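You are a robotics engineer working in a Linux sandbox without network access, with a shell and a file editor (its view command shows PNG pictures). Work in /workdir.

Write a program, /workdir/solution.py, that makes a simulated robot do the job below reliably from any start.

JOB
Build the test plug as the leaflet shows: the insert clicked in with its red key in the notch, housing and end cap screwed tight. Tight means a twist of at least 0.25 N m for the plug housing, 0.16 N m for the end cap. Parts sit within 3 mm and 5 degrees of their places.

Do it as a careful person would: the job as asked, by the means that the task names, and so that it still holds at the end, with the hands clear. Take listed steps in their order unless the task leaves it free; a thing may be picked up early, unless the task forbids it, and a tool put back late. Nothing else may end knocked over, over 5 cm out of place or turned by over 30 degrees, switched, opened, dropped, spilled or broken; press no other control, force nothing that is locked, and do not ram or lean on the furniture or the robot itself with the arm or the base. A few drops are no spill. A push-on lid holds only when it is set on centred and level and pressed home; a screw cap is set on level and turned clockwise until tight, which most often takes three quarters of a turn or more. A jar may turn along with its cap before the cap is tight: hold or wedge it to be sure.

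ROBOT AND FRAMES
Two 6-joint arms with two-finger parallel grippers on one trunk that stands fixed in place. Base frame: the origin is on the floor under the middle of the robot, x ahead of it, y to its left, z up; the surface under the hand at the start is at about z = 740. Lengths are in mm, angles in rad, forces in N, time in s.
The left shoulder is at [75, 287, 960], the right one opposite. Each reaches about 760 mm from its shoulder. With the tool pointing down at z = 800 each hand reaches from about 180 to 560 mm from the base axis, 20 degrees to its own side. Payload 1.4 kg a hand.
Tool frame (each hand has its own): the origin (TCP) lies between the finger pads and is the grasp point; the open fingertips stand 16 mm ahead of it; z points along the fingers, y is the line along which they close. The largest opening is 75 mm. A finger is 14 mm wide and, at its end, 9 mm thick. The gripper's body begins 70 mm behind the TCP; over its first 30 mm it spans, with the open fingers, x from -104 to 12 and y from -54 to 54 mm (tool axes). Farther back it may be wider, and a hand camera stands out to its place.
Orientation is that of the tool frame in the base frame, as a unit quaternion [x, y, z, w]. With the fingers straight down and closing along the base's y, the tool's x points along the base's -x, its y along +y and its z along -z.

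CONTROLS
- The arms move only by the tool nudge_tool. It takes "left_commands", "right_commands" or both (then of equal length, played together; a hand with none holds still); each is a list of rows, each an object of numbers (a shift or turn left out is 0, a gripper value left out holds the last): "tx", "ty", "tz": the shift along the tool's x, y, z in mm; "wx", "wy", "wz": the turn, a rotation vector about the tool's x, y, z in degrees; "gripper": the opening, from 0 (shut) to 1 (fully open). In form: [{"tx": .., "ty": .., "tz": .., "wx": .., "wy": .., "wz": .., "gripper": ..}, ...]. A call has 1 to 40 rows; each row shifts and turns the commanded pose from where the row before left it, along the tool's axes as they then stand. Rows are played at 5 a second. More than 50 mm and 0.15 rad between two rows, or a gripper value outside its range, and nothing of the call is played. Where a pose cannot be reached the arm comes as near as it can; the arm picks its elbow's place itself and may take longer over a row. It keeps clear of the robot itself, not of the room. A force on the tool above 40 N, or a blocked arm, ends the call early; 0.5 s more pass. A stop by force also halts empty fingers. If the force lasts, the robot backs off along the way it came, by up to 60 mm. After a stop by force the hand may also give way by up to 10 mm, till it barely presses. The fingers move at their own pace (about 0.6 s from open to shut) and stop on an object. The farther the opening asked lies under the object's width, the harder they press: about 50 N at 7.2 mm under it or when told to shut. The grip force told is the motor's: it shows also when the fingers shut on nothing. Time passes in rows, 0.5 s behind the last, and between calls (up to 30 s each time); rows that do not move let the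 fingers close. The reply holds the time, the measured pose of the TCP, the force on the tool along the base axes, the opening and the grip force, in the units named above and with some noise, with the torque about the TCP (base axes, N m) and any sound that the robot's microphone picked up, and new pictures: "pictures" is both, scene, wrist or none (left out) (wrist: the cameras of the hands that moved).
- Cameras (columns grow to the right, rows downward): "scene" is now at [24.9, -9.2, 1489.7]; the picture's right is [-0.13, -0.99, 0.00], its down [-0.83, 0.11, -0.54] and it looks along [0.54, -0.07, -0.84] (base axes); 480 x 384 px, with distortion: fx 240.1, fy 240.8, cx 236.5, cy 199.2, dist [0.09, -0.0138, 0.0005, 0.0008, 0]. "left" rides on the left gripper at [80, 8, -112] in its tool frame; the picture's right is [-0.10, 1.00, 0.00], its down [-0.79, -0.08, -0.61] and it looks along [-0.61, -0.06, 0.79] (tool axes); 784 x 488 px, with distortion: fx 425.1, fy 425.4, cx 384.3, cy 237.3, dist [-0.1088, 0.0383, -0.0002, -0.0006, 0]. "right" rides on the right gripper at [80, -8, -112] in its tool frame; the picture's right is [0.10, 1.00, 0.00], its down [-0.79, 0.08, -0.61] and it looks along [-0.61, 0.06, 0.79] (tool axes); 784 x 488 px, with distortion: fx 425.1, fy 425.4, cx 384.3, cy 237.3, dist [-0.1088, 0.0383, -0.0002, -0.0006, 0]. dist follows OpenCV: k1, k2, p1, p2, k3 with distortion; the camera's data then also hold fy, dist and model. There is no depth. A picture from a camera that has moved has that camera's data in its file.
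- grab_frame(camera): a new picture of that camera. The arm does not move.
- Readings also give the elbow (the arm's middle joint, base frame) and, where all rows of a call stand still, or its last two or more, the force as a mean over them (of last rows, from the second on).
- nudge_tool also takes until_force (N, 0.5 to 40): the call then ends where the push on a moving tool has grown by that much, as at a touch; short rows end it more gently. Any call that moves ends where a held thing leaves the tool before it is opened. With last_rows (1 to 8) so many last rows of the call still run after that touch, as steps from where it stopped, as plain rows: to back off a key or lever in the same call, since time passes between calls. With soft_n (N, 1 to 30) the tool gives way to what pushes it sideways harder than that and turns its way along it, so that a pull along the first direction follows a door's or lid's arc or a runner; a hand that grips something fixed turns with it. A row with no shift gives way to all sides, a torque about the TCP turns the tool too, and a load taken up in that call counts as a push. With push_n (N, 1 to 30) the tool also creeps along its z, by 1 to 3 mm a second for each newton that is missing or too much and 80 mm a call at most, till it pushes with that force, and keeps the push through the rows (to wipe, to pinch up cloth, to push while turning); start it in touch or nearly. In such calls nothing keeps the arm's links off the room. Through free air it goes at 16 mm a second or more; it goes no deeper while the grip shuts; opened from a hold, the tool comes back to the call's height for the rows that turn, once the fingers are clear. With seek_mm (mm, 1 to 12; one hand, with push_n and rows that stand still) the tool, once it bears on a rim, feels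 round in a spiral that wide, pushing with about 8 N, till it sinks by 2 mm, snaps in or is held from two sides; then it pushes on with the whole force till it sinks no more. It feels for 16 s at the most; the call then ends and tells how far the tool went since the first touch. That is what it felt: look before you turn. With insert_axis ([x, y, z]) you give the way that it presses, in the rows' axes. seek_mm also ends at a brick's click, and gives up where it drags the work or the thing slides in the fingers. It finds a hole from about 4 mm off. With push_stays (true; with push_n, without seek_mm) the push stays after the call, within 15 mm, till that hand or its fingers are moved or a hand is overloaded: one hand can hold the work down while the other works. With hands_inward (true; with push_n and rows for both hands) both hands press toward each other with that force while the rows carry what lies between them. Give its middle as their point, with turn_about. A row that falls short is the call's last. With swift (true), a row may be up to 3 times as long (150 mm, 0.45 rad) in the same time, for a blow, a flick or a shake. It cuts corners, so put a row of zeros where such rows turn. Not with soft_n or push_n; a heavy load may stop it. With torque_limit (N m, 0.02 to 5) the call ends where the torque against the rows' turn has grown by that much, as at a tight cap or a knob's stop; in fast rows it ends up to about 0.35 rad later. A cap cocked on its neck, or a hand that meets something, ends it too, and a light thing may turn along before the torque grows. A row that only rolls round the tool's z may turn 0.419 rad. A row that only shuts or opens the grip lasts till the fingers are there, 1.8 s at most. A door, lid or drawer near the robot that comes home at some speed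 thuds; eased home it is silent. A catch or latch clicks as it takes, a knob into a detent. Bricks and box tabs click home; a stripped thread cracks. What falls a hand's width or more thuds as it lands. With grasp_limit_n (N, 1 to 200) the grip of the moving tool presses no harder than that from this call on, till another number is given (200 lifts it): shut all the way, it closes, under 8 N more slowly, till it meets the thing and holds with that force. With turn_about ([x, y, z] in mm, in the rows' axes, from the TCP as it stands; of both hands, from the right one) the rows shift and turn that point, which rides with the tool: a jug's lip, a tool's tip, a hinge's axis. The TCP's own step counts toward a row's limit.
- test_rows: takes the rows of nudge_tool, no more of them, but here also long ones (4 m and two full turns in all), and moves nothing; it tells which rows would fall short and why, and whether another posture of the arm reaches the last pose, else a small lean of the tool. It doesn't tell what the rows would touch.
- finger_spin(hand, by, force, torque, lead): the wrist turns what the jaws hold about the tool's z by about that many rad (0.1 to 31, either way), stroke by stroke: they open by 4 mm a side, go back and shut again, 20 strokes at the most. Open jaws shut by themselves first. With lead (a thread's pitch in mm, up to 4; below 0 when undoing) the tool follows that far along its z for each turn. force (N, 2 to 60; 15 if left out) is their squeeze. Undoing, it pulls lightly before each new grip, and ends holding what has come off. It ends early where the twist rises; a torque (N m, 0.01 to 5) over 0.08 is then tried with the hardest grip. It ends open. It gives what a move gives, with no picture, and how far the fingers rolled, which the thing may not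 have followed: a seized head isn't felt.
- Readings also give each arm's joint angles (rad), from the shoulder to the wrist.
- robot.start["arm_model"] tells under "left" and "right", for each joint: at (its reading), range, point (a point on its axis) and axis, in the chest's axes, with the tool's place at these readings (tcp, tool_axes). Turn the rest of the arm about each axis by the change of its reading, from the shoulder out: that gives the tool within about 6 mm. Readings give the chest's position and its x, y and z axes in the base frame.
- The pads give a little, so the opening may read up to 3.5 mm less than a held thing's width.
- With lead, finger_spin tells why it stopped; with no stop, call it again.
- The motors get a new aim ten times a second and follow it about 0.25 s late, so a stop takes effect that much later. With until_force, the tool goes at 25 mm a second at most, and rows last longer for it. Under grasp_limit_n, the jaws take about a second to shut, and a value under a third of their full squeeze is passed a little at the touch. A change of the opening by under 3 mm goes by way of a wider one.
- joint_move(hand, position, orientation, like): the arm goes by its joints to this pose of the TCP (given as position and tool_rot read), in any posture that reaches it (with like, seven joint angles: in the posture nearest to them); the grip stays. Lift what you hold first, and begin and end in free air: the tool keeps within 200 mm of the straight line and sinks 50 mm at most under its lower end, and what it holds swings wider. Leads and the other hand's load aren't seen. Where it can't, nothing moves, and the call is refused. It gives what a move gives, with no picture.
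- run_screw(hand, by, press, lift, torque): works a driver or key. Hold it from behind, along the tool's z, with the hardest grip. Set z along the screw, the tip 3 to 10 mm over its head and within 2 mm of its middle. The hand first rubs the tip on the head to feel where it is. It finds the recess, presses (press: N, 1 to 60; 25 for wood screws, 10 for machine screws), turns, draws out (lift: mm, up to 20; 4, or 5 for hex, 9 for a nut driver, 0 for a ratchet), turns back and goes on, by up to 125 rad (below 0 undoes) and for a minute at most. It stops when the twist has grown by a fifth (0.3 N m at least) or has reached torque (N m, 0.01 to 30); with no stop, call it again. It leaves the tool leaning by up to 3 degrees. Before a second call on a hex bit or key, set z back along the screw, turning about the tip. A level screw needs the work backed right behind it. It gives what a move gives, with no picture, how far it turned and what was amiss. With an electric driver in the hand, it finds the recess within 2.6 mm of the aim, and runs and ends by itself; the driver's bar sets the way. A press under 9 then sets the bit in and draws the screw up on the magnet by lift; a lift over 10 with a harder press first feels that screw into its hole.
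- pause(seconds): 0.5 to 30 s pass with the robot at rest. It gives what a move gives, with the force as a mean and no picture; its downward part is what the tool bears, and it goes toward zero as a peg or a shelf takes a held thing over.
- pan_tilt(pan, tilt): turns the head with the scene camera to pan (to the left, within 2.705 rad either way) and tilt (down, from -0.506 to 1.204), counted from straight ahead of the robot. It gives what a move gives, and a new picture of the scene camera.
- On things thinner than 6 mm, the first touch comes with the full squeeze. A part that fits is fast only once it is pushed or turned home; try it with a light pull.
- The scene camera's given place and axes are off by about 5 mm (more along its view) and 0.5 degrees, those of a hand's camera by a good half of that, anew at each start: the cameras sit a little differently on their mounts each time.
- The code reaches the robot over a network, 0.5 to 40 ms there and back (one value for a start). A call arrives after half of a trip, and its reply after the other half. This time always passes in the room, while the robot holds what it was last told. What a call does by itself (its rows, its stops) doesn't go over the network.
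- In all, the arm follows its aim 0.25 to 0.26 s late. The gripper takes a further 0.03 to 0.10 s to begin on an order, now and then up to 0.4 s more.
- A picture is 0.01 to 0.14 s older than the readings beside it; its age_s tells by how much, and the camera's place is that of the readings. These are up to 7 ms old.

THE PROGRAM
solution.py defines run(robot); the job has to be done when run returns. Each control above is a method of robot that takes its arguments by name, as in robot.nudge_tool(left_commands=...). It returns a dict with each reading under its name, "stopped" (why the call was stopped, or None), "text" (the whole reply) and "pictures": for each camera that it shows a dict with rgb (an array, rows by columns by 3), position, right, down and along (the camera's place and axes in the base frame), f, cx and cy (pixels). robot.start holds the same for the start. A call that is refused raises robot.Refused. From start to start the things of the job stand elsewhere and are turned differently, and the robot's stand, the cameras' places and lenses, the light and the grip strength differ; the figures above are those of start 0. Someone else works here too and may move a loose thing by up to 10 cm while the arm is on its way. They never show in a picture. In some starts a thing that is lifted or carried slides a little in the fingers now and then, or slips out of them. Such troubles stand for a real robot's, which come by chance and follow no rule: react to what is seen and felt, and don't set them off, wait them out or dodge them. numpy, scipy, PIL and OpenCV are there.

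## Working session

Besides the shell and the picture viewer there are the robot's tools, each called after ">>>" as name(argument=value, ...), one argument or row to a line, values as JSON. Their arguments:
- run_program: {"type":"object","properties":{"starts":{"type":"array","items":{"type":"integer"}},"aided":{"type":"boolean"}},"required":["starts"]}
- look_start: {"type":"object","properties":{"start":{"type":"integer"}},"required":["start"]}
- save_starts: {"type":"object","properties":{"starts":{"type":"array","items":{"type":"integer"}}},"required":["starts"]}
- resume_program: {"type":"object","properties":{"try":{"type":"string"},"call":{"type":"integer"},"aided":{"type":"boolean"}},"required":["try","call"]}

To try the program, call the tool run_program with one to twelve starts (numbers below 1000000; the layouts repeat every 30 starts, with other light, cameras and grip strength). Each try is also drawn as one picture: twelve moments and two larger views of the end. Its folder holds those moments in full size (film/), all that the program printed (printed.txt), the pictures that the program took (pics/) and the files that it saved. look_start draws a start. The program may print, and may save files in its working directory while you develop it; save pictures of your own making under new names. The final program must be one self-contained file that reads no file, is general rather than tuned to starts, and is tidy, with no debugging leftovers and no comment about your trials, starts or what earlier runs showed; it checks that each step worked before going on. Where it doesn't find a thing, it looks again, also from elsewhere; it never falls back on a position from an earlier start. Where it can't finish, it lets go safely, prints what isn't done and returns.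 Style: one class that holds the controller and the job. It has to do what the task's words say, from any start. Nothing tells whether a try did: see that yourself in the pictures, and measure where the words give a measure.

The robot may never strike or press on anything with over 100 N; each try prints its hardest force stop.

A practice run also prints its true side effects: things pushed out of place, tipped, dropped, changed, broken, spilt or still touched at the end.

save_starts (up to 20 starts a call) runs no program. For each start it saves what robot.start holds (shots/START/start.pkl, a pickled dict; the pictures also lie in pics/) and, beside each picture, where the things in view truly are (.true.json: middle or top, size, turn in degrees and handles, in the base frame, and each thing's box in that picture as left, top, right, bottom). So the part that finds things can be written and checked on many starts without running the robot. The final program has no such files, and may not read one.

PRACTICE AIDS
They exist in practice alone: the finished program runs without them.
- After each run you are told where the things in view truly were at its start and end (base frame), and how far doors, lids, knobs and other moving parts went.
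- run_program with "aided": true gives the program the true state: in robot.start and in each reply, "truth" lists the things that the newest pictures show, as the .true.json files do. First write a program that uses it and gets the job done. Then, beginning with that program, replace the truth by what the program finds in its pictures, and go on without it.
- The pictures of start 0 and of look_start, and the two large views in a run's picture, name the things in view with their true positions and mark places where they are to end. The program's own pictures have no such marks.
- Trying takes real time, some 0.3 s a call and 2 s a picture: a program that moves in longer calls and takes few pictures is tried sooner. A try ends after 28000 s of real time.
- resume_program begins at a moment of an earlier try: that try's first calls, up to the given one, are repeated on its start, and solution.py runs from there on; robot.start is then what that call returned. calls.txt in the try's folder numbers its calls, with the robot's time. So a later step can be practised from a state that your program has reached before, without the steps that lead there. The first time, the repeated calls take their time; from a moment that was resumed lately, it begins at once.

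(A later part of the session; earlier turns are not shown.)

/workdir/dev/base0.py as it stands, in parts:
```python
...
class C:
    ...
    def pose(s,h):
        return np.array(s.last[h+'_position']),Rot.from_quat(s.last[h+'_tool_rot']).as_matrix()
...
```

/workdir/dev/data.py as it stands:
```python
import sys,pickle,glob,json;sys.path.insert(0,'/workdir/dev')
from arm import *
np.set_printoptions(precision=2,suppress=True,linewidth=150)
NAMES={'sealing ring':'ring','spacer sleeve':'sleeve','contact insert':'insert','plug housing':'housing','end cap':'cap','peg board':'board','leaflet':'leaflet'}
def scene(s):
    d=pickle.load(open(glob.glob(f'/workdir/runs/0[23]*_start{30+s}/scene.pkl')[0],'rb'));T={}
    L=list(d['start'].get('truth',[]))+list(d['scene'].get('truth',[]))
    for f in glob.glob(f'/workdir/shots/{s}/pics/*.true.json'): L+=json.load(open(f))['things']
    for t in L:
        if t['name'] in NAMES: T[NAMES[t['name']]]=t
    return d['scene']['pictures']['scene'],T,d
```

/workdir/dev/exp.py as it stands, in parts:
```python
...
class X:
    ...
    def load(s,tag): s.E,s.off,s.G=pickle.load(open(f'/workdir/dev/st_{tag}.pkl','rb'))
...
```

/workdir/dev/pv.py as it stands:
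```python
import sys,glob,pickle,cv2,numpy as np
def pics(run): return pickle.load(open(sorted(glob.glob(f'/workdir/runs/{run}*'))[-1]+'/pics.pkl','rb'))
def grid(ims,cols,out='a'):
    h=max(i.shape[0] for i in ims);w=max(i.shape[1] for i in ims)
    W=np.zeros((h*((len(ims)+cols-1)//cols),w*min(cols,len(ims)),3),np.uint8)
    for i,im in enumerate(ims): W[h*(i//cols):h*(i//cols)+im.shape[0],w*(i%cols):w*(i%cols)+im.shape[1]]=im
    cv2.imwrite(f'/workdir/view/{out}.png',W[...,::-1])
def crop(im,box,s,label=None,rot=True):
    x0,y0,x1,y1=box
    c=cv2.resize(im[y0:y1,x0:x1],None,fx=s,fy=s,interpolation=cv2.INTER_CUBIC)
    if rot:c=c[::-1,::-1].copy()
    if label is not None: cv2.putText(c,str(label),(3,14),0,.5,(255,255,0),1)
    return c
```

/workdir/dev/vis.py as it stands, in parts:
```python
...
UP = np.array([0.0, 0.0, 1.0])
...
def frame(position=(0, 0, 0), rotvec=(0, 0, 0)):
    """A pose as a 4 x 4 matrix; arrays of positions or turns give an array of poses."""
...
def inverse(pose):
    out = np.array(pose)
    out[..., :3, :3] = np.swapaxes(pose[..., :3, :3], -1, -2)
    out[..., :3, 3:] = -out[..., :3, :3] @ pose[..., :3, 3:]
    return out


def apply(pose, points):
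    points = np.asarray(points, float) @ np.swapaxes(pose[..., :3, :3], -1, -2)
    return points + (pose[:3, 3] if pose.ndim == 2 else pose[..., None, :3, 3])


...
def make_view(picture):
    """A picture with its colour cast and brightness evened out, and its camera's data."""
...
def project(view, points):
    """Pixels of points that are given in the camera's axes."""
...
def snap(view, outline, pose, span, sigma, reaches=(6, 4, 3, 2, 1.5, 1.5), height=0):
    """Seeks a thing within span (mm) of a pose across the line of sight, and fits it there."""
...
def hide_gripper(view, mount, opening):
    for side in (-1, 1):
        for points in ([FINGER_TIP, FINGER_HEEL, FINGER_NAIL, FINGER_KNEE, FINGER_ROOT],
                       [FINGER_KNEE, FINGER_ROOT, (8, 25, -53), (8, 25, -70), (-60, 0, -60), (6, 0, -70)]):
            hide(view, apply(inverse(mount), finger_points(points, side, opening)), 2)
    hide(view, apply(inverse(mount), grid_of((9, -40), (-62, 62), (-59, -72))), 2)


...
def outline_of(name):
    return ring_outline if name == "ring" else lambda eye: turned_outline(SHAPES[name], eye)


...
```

```bash
cd /workdir && cat dev/exp.py dev/shape.py dev/prof.py; ls runs | tail -30; ls runs/033_start61; cat runs/033_start61/out.txt
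```

```text
import sys;sys.path.insert(0,'/workdir/dev')
from shape import *
from kin import Arm
DOWN=np.diag([-1.,1,-1,1])
MOUNT={'left':frame([79.92,7.87,-112.06],[-0.496,-0.5474,1.6015]),'right':frame([80.08,-7.96,-111.48],[-0.5335,-0.4835,1.4155])}
rad=np.radians
def orient(p,az,tilt=0): return frame(p,[0,0,rad(az)])@frame(rotvec=[0,-rad(tilt),0])@DOWN
def desc(T): return '%s tilt %s'%(T[:3,3],np.degrees(T[:2,2]))
LOG=open('out.txt','a') if 'runs' in __import__('os').getcwd() else None
def log(*a): print(*a,file=LOG,flush=True)
class X:
    def __init__(s,robot,start,F):
        s.r=robot;s.last=robot.start;d=pickle.load(open(f'/workdir/shots/{start}/start.pkl','rb'));s.d=d
        s.arm={h:Arm(d['arm_model'][h],np.array([0,0,960.]),np.eye(3)) for h in MOUNT}
        s.mount={h:find_mount(make_view(d['pictures'][h]),MOUNT[h],d[h+'_gripper_width'])[0] for h in MOUNT}
        s.E={h:np.eye(4) for h in MOUNT};s.off={h:np.zeros(3) for h in MOUNT};s.F=F;s.pics=[];s.n=0;s.truth={}
    def read(s,h): return toolpose(s.last,h)
    def tool(s,h):
        T=s.read(h);p=T[:3,3]+s.off[h];T=s.E[h]@T;T[:3,3]=p;return T
    def toread(s,h,T):
        p=T[:3,3]-s.off[h];T=inverse(s.E[h])@T;T[:3,3]=p;return T
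    def q(s,h): return np.array(s.last[h+'_joint angles'])[[0,1,3,4,5,6]]
    def call(s,name,**kw):
        s.last=getattr(s.r,name)(**kw);s.n+=1;return s.last
    def extra(s): return [l for l in s.last['text'].split('\n') if not any(l.startswith(k) for k in('t:','left_','right_','chest','head','left joints','right joints'))]
    def play(s,h,P,grip=None,still=0,**kw):
        rows=[]
        for a,b in zip(P,P[1:]):
            D=inverse(a)@b;rows.append(dict(zip(('tx','ty','tz','wx','wy','wz'),map(float,np.r_[D[:3,3],np.degrees(turn_of(D))]))))
        rows+=[{} for _ in range(still)]
        if grip is not None: rows[0]['gripper']=grip/75
        s.call('nudge_tool',**{h+'_commands':rows},**kw)
        if s.extra(): log('   !',s.n,s.extra())
        if 'out of reach' in s.last['text']: raise Exception('reach')
    def go(s,h,T,**kw):
        a=s.arm[h];T=s.toread(h,T);q0=s.q(h);q1,e=a.ik(T[:3,3],T[:3,:3],np.r_[q0[0],.4,1.7,.9,1.57,0],margin=0.03)
        if e>1: raise Exception(('UNREACH',h,T[:3,3],e,q1))
        for n in range(1,41):
            P=[]
            for k in range(n+1):
                p,R=a.fk(q0+(q1-q0)*k/n)[:2];M=frame(p);M[:3,:3]=R;P.append(M)
            if all(np.linalg.norm(b[:3,3]-a_[:3,3])<42 and np.linalg.norm(turn_of(inverse(a_)@b))<0.13 for a_,b in zip(P,P[1:])): break
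        s.play(h,P,**kw)
    def lin(s,h,T,step=20,gain=1,**kw):
        A=s.read(h);T=s.toread(h,T);d=(T[:3,3]-A[:3,3])*gain;w=turn_of(inverse(A)@T)*gain
        n=max(1,int(np.ceil(max(np.linalg.norm(d)/step,np.linalg.norm(w)/.1))))
        s.play(h,[frame(d*k/n)@A@frame(rotvec=w*k/n) for k in range(n+1)],**kw)
    def settle(s,h,T,tol=0.6,ztol=1.5,gain=.6,n=12):
        for i in range(n):
            e=s.tool(h)[:3,3]-T[:3,3]
            if np.hypot(*e[:2])<tol and abs(e[2])<ztol:break
            s.lin(h,T,gain=gain)
        log('   settle',i,s.tool(h)[:3,3]-T[:3,3])
    def grip(s,h,w,force=None,rows=6):
        s.play(h,[],grip=w,still=rows,**({'grasp_limit_n':force} if force else {}));log('   grip',s.last[h+'_gripper_width'],s.last[h+'_grip_force'])
    def snap(s,h,name=None):
        r=s.r.grab_frame(camera=h);s.n+=1;s.truth={t['name']:t for t in r.get('truth',[])}
        s.pics.append(dict(name=name,h=h,pic=r['pictures'][h],last={k:v for k,v in s.last.items() if k!='pictures'},truth=r.get('truth')));pickle.dump(s.pics,open('pics.pkl','wb'))
        v=make_view(r['pictures'][h]);hide_gripper(v,s.mount[h],s.last[h+'_gripper_width']);s.v=v;s.im=None;return v
    def mark(s,r,ol):
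        s.im=draw(s.v,r.pose,ol(inverse(r.pose)[:3,3]),s.im,2);cv2.imwrite('ov%02d.png'%(len(s.pics)-1),s.im[...,::-1])
    def cam(s,h): return s.tool(h)@s.mount[h]
    def fixture(s,h,v,built=0,span=25):
        ol=lambda eye:fixture_outline(eye,built)
        M=inverse(s.cam(h))@s.F;rows=ol(inverse(M)[:3,3]);g=np.arange(-span,span+.1,1.5);D=grid_of(g,g,[-10,0,10] if span>10 else [0])@M[:3,:3].T
        M=frame(D[match_shifts(v,M,rows,D,slopes(v,3)).argmax()])@M
        r=fit(v,ol,M,[20,20,20,.1,.1,.1],reaches=(12,8,6,4,3,2,1.5,1.5),pivot=(0,0,RIM));s.mark(r,ol)
        T=s.F@inverse(r.pose)@inverse(s.mount[h]);A=s.read(h);s.off[h]=T[:3,3]-A[:3,3];s.E[h]=frame(rotvec=turn_of(T@inverse(A)))
        log('   fixture %.2f %.2f'%(r.score,r.share),s.off[h],np.degrees(turn_of(s.E[h])))
    def find(s,h,v,name,W,span=20,sig=(15,15,15,.05,.05,.001)):
        ol=outline_of(name);M=inverse(s.cam(h))@W;rows=ol(inverse(M)[:3,3]);g=np.arange(-span,span+.1,.7);D=grid_of(g,g,[-6,0,6] if span>8 else [-3,0,3])@M[:3,:3].T
        M2=frame(D[match_shifts(v,M,rows,D,slopes(v,1.5)).argmax()])@M
        r=fit(v,ol,M2,sig,M,pivot=(0,0,15));s.mark(r,ol);W=s.cam(h)@r.pose
        log('   find',name,'%.2f %.2f'%(r.score,r.share),desc(W),r.spread*[1,1,1,57,57,57]);return W
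    def hidepart(s,h,v,name,W):
        R,H=(21,4) if name=='ring' else (SHAPES[name].radius,SHAPES[name].height)
        hide(v,apply(inverse(s.cam(h))@W,np.vstack([circle_edge(R,z,ANY)[:,:3] for z in(0,H)])),3)
    def tr(s,name):
        t=s.truth.get(name);log('   TRUTH',name,t and (t['centre'],t['yaw'],t['tilt']))
    def state(s,h,tag=''): log(tag,'n',s.n,desc(s.tool(h)),'F',s.last[h+'_ft_force'],'M',s.last[h+'_moment'],'w',s.last[h+'_gripper_width'])
    def park(s,h):
        a=s.arm[h];q=s.q(h).copy();q[1:]=[-0.25,1.75,1.25,1.57,0]
        for q0 in(q[0],-1.):
            q[0]=q0;p,R=a.fk(q)[:2];M=frame(p);M[:3,:3]=R;s.go(h,M)
    def save(s,tag): pickle.dump((s.E,s.off,getattr(s,'G',None)),open(f'/workdir/dev/st_{tag}.pkl','wb'));log('SAVE',tag,'call',s.n)
    def load(s,tag): s.E,s.off,s.G=pickle.load(open(f'/workdir/dev/st_{tag}.pkl','rb'))
def up(T,d): return frame([0,0,d])@T
def seat(s,h,name,z,az,built=0,hover=8):
    "hover held part over fixture, measure, align"
    W=s.F@frame([0,0,z])
    for it in range(2):
        cur=s.tool(h)@s.G
        # keep tool azimuth az, part upright
        T=orient([0,0,0],az,s.tilt);ax=(T@s.G)[:3,2];T=frame(rotvec=np.cross(ax,UP))@T
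        T[:3,3]=W[:3,3]-(T@s.G)[:3,3]
        if it==0: s.go(h,up(T,hover+35));s.lin(h,up(T,hover))
        else: s.lin(h,up(T,hover))
        v=s.snap(h,name+'_over');P=s.find(h,v,name,s.tool(h)@s.G,4,(3,3,3,.05,.05,.001));s.G=inverse(s.tool(h))@P
        s.hidepart(h,v,name,P);s.fixture(h,v,built,8);log('   part in fixture',desc(inverse(s.F)@s.tool(h)@s.G),'G',desc(s.G))
    T=orient([0,0,0],az,s.tilt);ax=(T@s.G)[:3,2];T=frame(rotvec=np.cross(ax,UP))@T;T[:3,3]=W[:3,3]-(T@s.G)[:3,3]
    return T
def pick(s,h,name,W,az,zg,width,force,tilt=0):
    s.tilt=tilt
    T=orient(W[:3,3]+zg*UP,az,tilt)
    s.go(h,up(T,110),grip=width);s.lin(h,up(T,45)@frame([-10,0,0]))
    v=s.snap(h,name+'_table');W=s.find(h,v,name,W,sig=(15,15,15,.2,.2,.001))
    G0=orient([0,0,zg],az,tilt);Wz=frame(W[:3,3],np.cross(UP,W[:3,2]));T=Wz@G0
    s.lin(h,up(T,15));s.settle(h,up(T,15),1,3);s.lin(h,T,step=5);s.settle(h,T,1,1)
    v=s.snap(h,name+'_between');W=s.find(h,v,name,W,6)
    s.grip(h,0,force,8);s.G=inverse(s.tool(h))@W
    s.lin(h,up(s.tool(h),30),step=10);s.lin(h,up(s.tool(h),70))
    v=s.snap(h,name+'_held');P=s.find(h,v,name,s.tool(h)@s.G,4,(3,3,3,.05,.05,.001));log('   G',desc(s.G));s.G=inverse(s.tool(h))@P;log('   G',desc(s.G))
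def aligned(s,z,az):
    W=s.F@frame([0,0,z]);T=orient([0,0,0],az,s.tilt);ax=(T@s.G)[:3,2];T=frame(rotvec=np.cross(ax,UP))@T;T[:3,3]=W[:3,3]-(T@s.G)[:3,3];return T
def measure(s,h,name,tag,built=0,sig=(3,3,3,.05,.05,.001)):
    v=s.snap(h,tag);P=s.find(h,v,name,s.tool(h)@s.G,4,sig);s.G=inverse(s.tool(h))@P
    s.hidepart(h,v,name,P);s.fixture(h,v,built,6);log('   part in fixture',desc(inverse(s.F)@s.tool(h)@s.G),'G',desc(s.G))
def descend(s,h,T,depth,step=1.0,gain=.6,tol=.5,n=40):
    "closed loop: go down only while aligned"
    z=s.tool(h)[2,3]
    for i in range(n):
        A=s.tool(h);e=T[:3,3]-A[:3,3]
        log('     ',s.n,-e,np.round(s.last[h+'_ft_force'],0))
        if e[2]>depth:break
        d=np.r_[e[:2]*gain,-step if np.hypot(*e[:2])<tol else 0]
        R=s.read(h);s.play(h,[R,frame(s.E[h][:3,:3].T@d)@R])
def servo(s,h,name,z,az,built,hover=3,tol=.5,n=6):
    for i in range(n):
        T=aligned(s,z,az);e=T[:3,3]+hover*UP-s.tool(h)[:3,3]
        if i and np.hypot(*e[:2])<tol:break
        T2=up(T,hover if abs(e[2])>2.5 else hover-e[2]);s.lin(h,T2,step=5)
        measure(s,h,name,name+'_servo',built)
    return T
def inF(s,h,tag=''): log(tag,'n',s.n,'part',desc(inverse(s.F)@s.tool(h)@s.G),'F',s.last[h+'_ft_force'],'M',s.last[h+'_moment'],'w',s.last[h+'_gripper_width'])
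def rel(s,h,d,n=1,still=0,**kw):
    R=s.read(h);d=s.E[h][:3,:3].T@np.array(d,float);s.play(h,[frame(d*k/n)@R for k in range(n+1)],still=still,**kw)
def servo(s,h,name,z,az,built,hover=3,tol=.8,n=6):
    for i in range(n):
        T=aligned(s,z,az);e=T[:3,3]+hover*UP-s.tool(h)[:3,3]
        if i and np.hypot(*e[:2])<tol:break
        T2=up(T,hover if abs(e[2])>2.5 else hover-e[2]);s.lin(h,T2,step=5,gain=.6)
        measure(s,h,name,name+'_servo',built)
    return T
def orbit(s,h,z,azs,built,tag):
    for az in azs:
        s.go(h,orient(s.F[:3,3]+z*UP,az)@frame([10,0,0]));s.fixture(h,s.snap(h,tag),built)
def wiggle(s,h,d,r,n=6,turns=1,still=0,**kw):
    R=s.read(h);d=np.array(d,float);N=n*turns
    P=[R]+[frame(d*min(1,k/3)+(r*np.array([np.cos(2*np.pi*k/n),np.sin(2*np.pi*k/n),0]) if k<=N else 0))@R for k in range(1,N+2)]
    s.play(h,P,still=still,**kw)
def spin(s,h,deg,pitch=0,step=8,still=0,**kw):
    R=s.read(h);c=s.toread(h,frame([*s.F[:2,3],s.tool(h)[2,3]]))[:3,3];ax=s.E[h][:3,:3].T@UP;n=int(np.ceil(abs(deg)/step))
    if getattr(s,'cen',None) is not None: c=s.cen
    P=[frame(c-ax*pitch*deg*k/n/360)@frame(rotvec=-ax*rad(deg)*k/n)@frame(-c)@R for k in range(n+1)]
    s.play(h,P,still=still,**kw)
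def azof(T): return np.degrees(np.arctan2(-T[0,1],T[1,1]))
def tw(s,h,name,tag=''):
    s.snap(h,tag);t=s.truth.get(name);log(tag,s.n,'az %.1f'%azof(s.tool(h)),s.tool(h)[:3,3]-s.F[:3,3],'F',np.round(s.last[h+'_ft_force']),'Mz',s.last[h+'_moment'][2],'w',s.last[h+'_gripper_width'],t and (t['centre'],t['yaw'],t['tilt']))
def orbit2(s,h,zc,built,tag,base=45):
    for az,tilt,d in ((base,0,45),(base-90,0,45),(base+90,0,45),(base-50,22,45),(base+50,22,45),(base,22,45),(base-25,42,45),(base+25,42,45),(base,42,70)):
        T=orient(s.F[:3,3]+zc*UP,az,tilt)@frame([8,0,-d])
        s.go(h,up(T,0));s.fixture(h,s.snap(h,tag),built)
def orbit3(s,h,zc,built,tag,base=45):
    for az,tilt,d,b in ((base,0,40,10),(base-100,0,40,10),(base+100,0,40,10),(base-60,15,50,25),(base+60,15,50,25),(base,20,50,30),(base-30,35,50,50),(base+30,35,50,50),(base,40,60,70)):
        T=orient(s.F[:3,3]+zc*UP,az,tilt)@frame([b,0,-d])
        s.go(h,T);s.fixture(h,s.snap(h,tag),built)
import sys;sys.path.insert(0,'/workdir/dev')
from vis import *
import json,pickle
np.set_printoptions(precision=2,suppress=True,linewidth=150)
def loadview(f):
    p=json.load(open(f[:-4]+'.json'));p['rgb']=cv2.imread(f)[...,::-1].copy();return make_view(p)
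def darkmask(v):
    d=(v.rgb.max(2)<70).astype(np.uint8); d=cv2.morphologyEx(d,cv2.MORPH_OPEN,np.ones((3,3),np.uint8))
    n,l=cv2.connectedComponents(d); keep=set(np.unique(l[380:,150:650]))-{0}
    v.hidden=cv2.dilate(np.isin(l,list(keep)).astype(np.uint8),np.ones((5,5),np.uint8)); v.hidden[:165]=0; v.hidden[350:]=1
def draw(v,pose,rows,im=None,s=1,col=(255,0,255)):
    if im is None: im=cv2.resize(np.clip(v.rgb,0,255).astype(np.uint8),None,fx=s,fy=s,interpolation=cv2.INTER_CUBIC)
    px,_=on_picture(v,pose,rows)
    for p in px: cv2.circle(im,tuple(int(round(((a+.5)*s-.5)*16)) for a in p),12,col,-1,cv2.LINE_AA,4)
    return im
def fit_shape(items,outline,par,free,reaches=(8,6,4,3,2,2,1.5,1.5),psig={},extra=None):
    """items: list of dict(view,pose,prior(pose),sigma(6),**); outline(par,eye,item)->(rows, keep mask)"""
    par=dict(par);par0=dict(par);n=len(free)
    for reach in reaches:
        N=n+6*len(items);H=np.zeros((N,N));g=np.zeros(N);allr=[]
        for i,it in enumerate(items):
            v,M=it['view'],it['pose'];eye=inverse(M)[:3,3]
            rows,keep=outline(par,eye,it);rows=rows[keep]
            px,nr=on_picture(v,M,rows);off,st,ok=find_edges(v,px,nr,rows[:,9:12],reach)
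            J=np.zeros((len(px),n+6))
            for k,name in enumerate(free):
                r2=outline({**par,name:par[name]+1e-3},eye,it)[0]
                if len(r2)==len(keep): J[:,k]=np.sum((project(v,apply(M,r2[keep,:3]))-px)*nr,1)/1e-3
            for k in range(6):
                d=np.zeros(6);d[k]=1e-4
                J[:,n+k]=np.sum((project(v,apply(M@frame(d[:3],d[3:]),rows[:,:3]))-px)*nr,1)/1e-4
            w=rows[:,12]*ok*st/(st+5)/(1+(off/(0.4*reach))**2)**2/max(0.5,0.3*reach)**2
            idx=np.r_[np.arange(n),n+6*it.get('tie',i)+np.arange(6)]
            H[np.ix_(idx,idx)]+=J.T@(J*w[:,None]);g[idx]+=J.T@(w*off)
            D=inverse(M)@it['prior'];e=np.r_[D[:3,3],turn_of(D)];s=1/np.array(it['sigma'],float)**2
            own=n+6*i+np.arange(6);H[own,own]+=s;g[own]+=s*e
            good=ok&(st>2)&(abs(off)<1);it['score']=good.sum()/max(1,ok.sum());it['rms']=np.sqrt(np.mean(off[good]**2)) if good.any() else 9;it['rows']=rows;it['off']=off
        for k,name in enumerate(free):
            s=1/psig.get(name,2.)**2;H[k,k]+=s;g[k]+=s*(par0[name]-par[name])
        d=np.linalg.solve(H,g)
        for k,name in enumerate(free): par[name]+=d[k]
        for i,it in enumerate(items):
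            e=d[n+6*it.get('tie',i):][:6];it['pose']=it['pose']@frame(e[:3],e[3:])
    sd=np.sqrt(np.diag(np.linalg.inv(H)))
    print({k:'%.2f±%.2f'%(par[k],sd[i]) for i,k in enumerate(free)})
    return par
def sight(rows,eye,solid):
    steps=np.cumsum(np.linspace(0.8,3.5,36))[:,None,None]
    return ~solid(rows[:,:3]+steps*unit(eye-rows[:,:3])).any(axis=0)

def toolpose(last,h):
    T=frame(last[h+'_position']);T[:3,:3]=Rotation.from_quat(last[h+'_tool_rot']).as_matrix();return T
from data import *
from ctl import *
import cProfile,pstats,time
L=pickle.load(open('/workdir/runs/032_start12/looks.pkl','rb'));d=pickle.load(open('/workdir/shots/12/start.pkl','rb'))
def go():
    b=PlugBuilder(SimpleNamespace(start=d));b.bench=pickle.loads(L[0]['bench']);b.follow=lambda *a,**k:None
    P,c=b.viewpoints('left',b.bench.fixture[:3,3],250);b.travel_to('left',P[np.unravel_index(c.argmin(),c.shape)])
    v=make_view(L[1]['pic']);v.pose=L[1]['cam'];find_fixture(v,b.bench.fixture,(55,55,.2),(4,4,.05))
    snap(v,fixture_outline,inverse(v.pose)@b.bench.fixture,9,(20,20,20,.1,.1,.1),(10, 7, 5, 4, 3, 2, 1.5, 1.5), RIM)
    b.spots_in(make_view(scene(12)[0]))
cProfile.run('go()','/tmp/p');pstats.Stats('/tmp/p').sort_stats('cumtime').print_stats(16)
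030_start42
030_start43
030_start44
030_start45
030_start46
030_start47
030_start48
030_start49
031_start50
031_start51
031_start52
031_start53
031_start54
031_start55
031_start56
031_start57
031_start58
031_start59
032_start0
032_start12
033_start61
033_start62
033_start63
033_start65
033_start68
033_start69
033_start70
033_start71
033_start79
033_start82
calls.txt
film
film.png
looks.pkl
out.txt
pics
printed.txt
solution.py
left 3 [-0.7 -0.2  0.6  0.5  0.4  0.4] [  5.2 -14.9   0. ] slack [-0.5 -0.8  0.4] [-0.  -0.1  0.1] 10 39s
right 3 [-1.3  0.7 -0.2  2.3  0.   2.4] [  0.5 -18.4   0. ] slack [-0.1  0.4  0.2] [0.  0.2 0. ] 17 59s
ring right (np.int64(0), np.int64(0)) 0.0
cap right (np.int64(0), np.int64(0)) 0.0
insert left (np.int64(0), np.int64(0)) 0.0
housing right (np.int64(2), np.int64(1)) 1.9286404119963816
   ! 28 ["right hand out of reach, approached as far as the arm can: row 11 (row 11: the arm would meet the robot's body; short by 8.0 mm and 0.017 rad)"]
sleeve right (np.int64(1), np.int64(7)) 1.256184143224825
87s
```

```bash
cd /workdir && cat > dev/looks.py <<'EOF'
import sys,glob,pickle;sys.path.insert(0,'/workdir/dev')
from ctl import *
from pv import *
np.set_printoptions(precision=1,suppress=True,linewidth=170)
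def all_looks(pat='03[23]_*'):
    out=[]
    for f in sorted(glob.glob(f'/workdir/runs/{pat}/looks.pkl')):
        for l in pickle.load(open(f,'rb')):
            l['run']=f.split('/')[-2];l['bench']=pickle.loads(l['bench']);out.append(l)
    return out
def view_of(l):
    v=make_view(l['pic']);v.pose=l['cam'];hide_gripper(v,l['mount'],l['w']);return v
EOF
cat > /tmp/a.py <<'EOF'
import sys;sys.path.insert(0,'/workdir/dev')
from looks import *
L=all_looks();print(len(L))
ims=[]
for i,l in enumerate(L):
    t=l['truth'].get(l['name'])
    if l['name'] in('insert',):
        print(i,l['run'],t)
        if t:
            b=t['box'];cx,cy=(b[0]+b[2])//2,(b[1]+b[3])//2;cx=int(np.clip(cx,60,720));cy=int(np.clip(cy,60,428))
            ims.append(crop(l['pic']['rgb'],(cx-60,cy-60,cx+60,cy+60),3,i))
grid(ims,4)
EOF
rm -f view/a.png; python3 /tmp/a.py
```

```text
60
2 032_start0 {'name': 'contact insert', 'centre': [639.0, 167.0, 765.0], 'size': [26.0, 29.0, 50.0], 'yaw': 164.0, 'tilt': 0, 'foot_top_z': [740.0, 789.0]}Traceback (most recent call last):
  File "/tmp/a.py", line 10, in <module>
    b=t['box'];cx,cy=(b[0]+b[2])//2,(b[1]+b[3])//2;cx=int(np.clip(cx,60,720));cy=int(np.clip(cy,60,428))
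      ~^^^^^^^
KeyError: 'box'
```

View /workdir/view/a.png

```text
The path /workdir/view/a.png does not exist. Please provide a valid path.
```

```bash
cd /workdir && cat > /tmp/a.py <<'EOF'
import sys;sys.path.insert(0,'/workdir/dev')
from looks import *
L=all_looks();print(len(L))
ims=[]
for i,l in enumerate(L):
    t=l['truth'].get(l['name'])
    if l['name'] in('insert',):
        print(i,l['run'],t)
        if t:
            v=view_of(l);cx,cy=project(v,apply(inverse(v.pose),np.array(t['centre'])));cx=int(np.clip(cx,60,720));cy=int(np.clip(cy,60,428))
            ims.append(crop(l['pic']['rgb'],(cx-60,cy-60,cx+60,cy+60),3,i))
grid(ims,4)
EOF
rm -f view/a.png; python3 /tmp/a.py
```

```text
60
2 032_start0 {'name': 'contact insert', 'centre': [639.0, 167.0, 765.0], 'size': [26.0, 29.0, 50.0], 'yaw': 164.0, 'tilt': 0, 'foot_top_z': [740.0, 789.0]}
7 032_start12 {'name': 'contact insert', 'centre': [522.0, 34.0, 765.0], 'size': [26.0, 29.0, 50.0], 'yaw': 95.0, 'tilt': 0, 'foot_top_z': [740.0, 789.0]}
12 033_start61 {'name': 'contact insert', 'centre': [398.0, 104.0, 765.0], 'size': [26.0, 29.0, 50.0], 'yaw': -14.0, 'tilt': 0, 'foot_top_z': [740.0, 789.0]}
17 033_start62 {'name': 'contact insert', 'centre': [701.0, -124.0, 765.0], 'size': [26.0, 29.0, 50.0], 'yaw': -172.0, 'tilt': 0, 'foot_top_z': [740.0, 789.0]}
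22 033_start63 {'name': 'contact insert', 'centre': [501.0, -46.0, 771.0], 'size': [26.0, 29.0, 50.0], 'yaw': 85.0, 'tilt': 0, 'foot_top_z': [746.0, 795.0]}
27 033_start65 {'name': 'contact insert', 'centre': [520.0, 1.0, 765.0], 'size': [26.0, 29.0, 50.0], 'yaw': 0.0, 'tilt': 0, 'foot_top_z': [740.0, 789.0]}
32 033_start68 {'name': 'contact insert', 'centre': [292.0, -123.0, 753.0], 'size': [26.0, 29.0, 50.0], 'yaw': 39.0, 'tilt': 90, 'foot_top_z': [738.0, 768.0]}
37 033_start69 {'name': 'contact insert', 'centre': [364.0, -414.0, 752.0], 'size': [26.0, 29.0, 50.0], 'yaw': -57.0, 'tilt': 90, 'foot_top_z': [732.0, 771.0]}
42 033_start70 {'name': 'contact insert', 'centre': [514.0, 121.0, 765.0], 'size': [26.0, 29.0, 50.0], 'yaw': -12.0, 'tilt': 0, 'foot_top_z': [740.0, 789.0]}
47 033_start71 {'name': 'contact insert', 'centre': [552.0, -90.0, 765.0], 'size': [26.0, 29.0, 50.0], 'yaw': -128.0, 'tilt': 0, 'foot_top_z': [740.0, 789.0]}
52 033_start79 {'name': 'contact insert', 'centre': [348.0, 90.0, 765.0], 'size': [26.0, 29.0, 50.0], 'yaw': -83.0, 'tilt': 0, 'foot_top_z': [740.0, 789.0]}
57 033_start82 {'name': 'contact insert', 'centre': [513.0, 202.0, 753.0], 'size': [26.0, 29.0, 50.0], 'yaw': 133.0, 'tilt': 90, 'foot_top_z': [738.0, 768.0]}
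```

View /workdir/view/a.png

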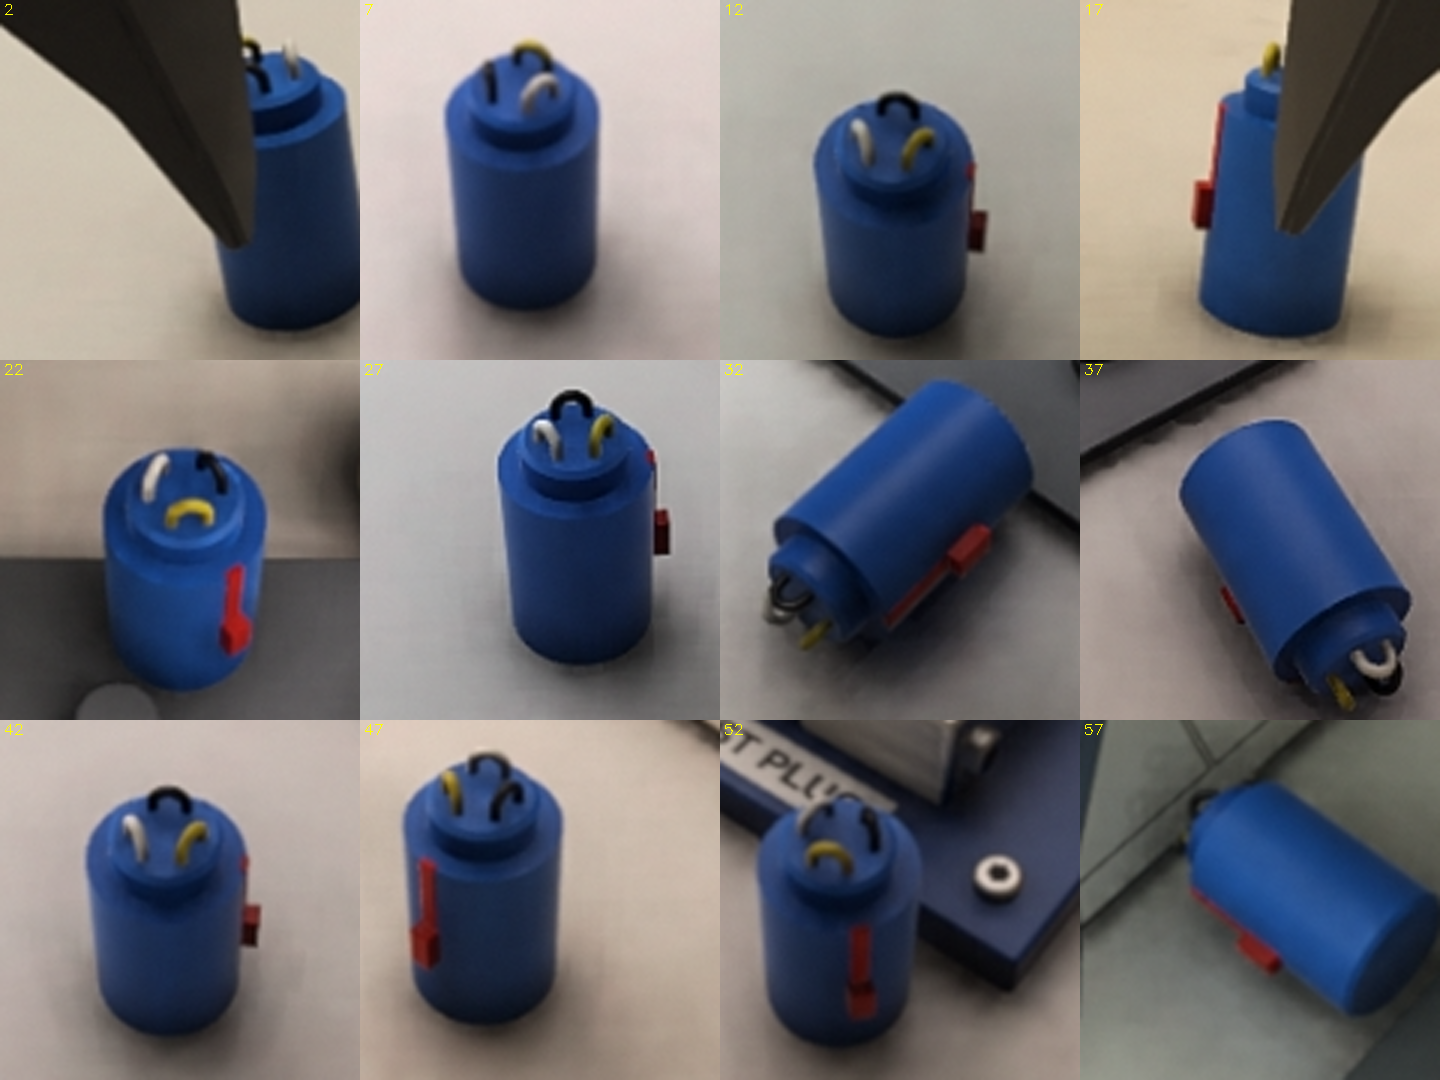

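```bash
cd /workdir && cat > /tmp/a.py <<'EOF'
import sys;sys.path.insert(0,'/workdir/dev')
from looks import *
from shape import draw
L=all_looks()
ims=[]
for i in (12,22,27,42,47,52,7):
    l=L[i];t=l['truth']['insert'];v=view_of(l);a=np.radians(t['yaw']-90)
    W=frame(np.array(t['centre'])-[1.5*np.cos(a),1.5*np.sin(a),24.8],a*UP)
    r=snap(v,outline_of('insert'),inverse(v.pose)@W,8,(10,10,10,.03,.03,1e-4),height=20)
    print(i,round(r.score,2),(v.pose@r.pose)[:3,3]-W[:3,3],np.degrees((v.pose@r.pose)[:2,2]))
    im=cv2.resize(l['pic']['rgb'],None,fx=4,fy=4,interpolation=cv2.INTER_CUBIC)
    def seg(P,col):
        p=np.int32(((project(v,apply(r.pose,P))+.5)*4-.5)*16);cv2.polylines(im,[p],False,col,1,cv2.LINE_AA,4)
    for y in(-2,2):
        seg([(13,y,15),(16,y,15),(16,y,23),(13,y,23)],(0,255,0));seg([(13.2,y*.75,23),(13.2,y*.75,37.6)],(0,255,0))
    for b in(-30,90,210):
        u=np.linspace(0,np.pi,9);seg(apply(frame(rotvec=np.radians(b)*UP),np.c_[5+0*u,3*np.cos(u),45.5+3*np.sin(u)]),(255,0,255))
    cx,cy=np.int32(project(v,apply(r.pose,(0,0,30)))*4)
    ims.append(im[cy-190:cy+190,cx-170:cx+170][::-1,::-1])
grid(ims,4)
EOF
rm -f view/a.png; python3 /tmp/a.py
```

```text
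12 0.72 [-4.44 -0.91 -1.98] [ 0.06 -0.02]
22 0.74 [ 5.1  -1.61  0.03] [-0.1   0.11]
27 0.79 [ 5.84 -8.73 -1.6 ] [-0.41 -0.27]
42 0.71 [-0.11  0.06 -1.18] [-0.09 -0.24]
47 0.76 [ 6.2  10.09 -4.08] [0.19 0.82]
52 0.67 [-3.57  9.77  1.12] [-0.64  0.09]
7 0.81 [ 8.37  1.9  -4.59] [ 0.06 -0.44]
```

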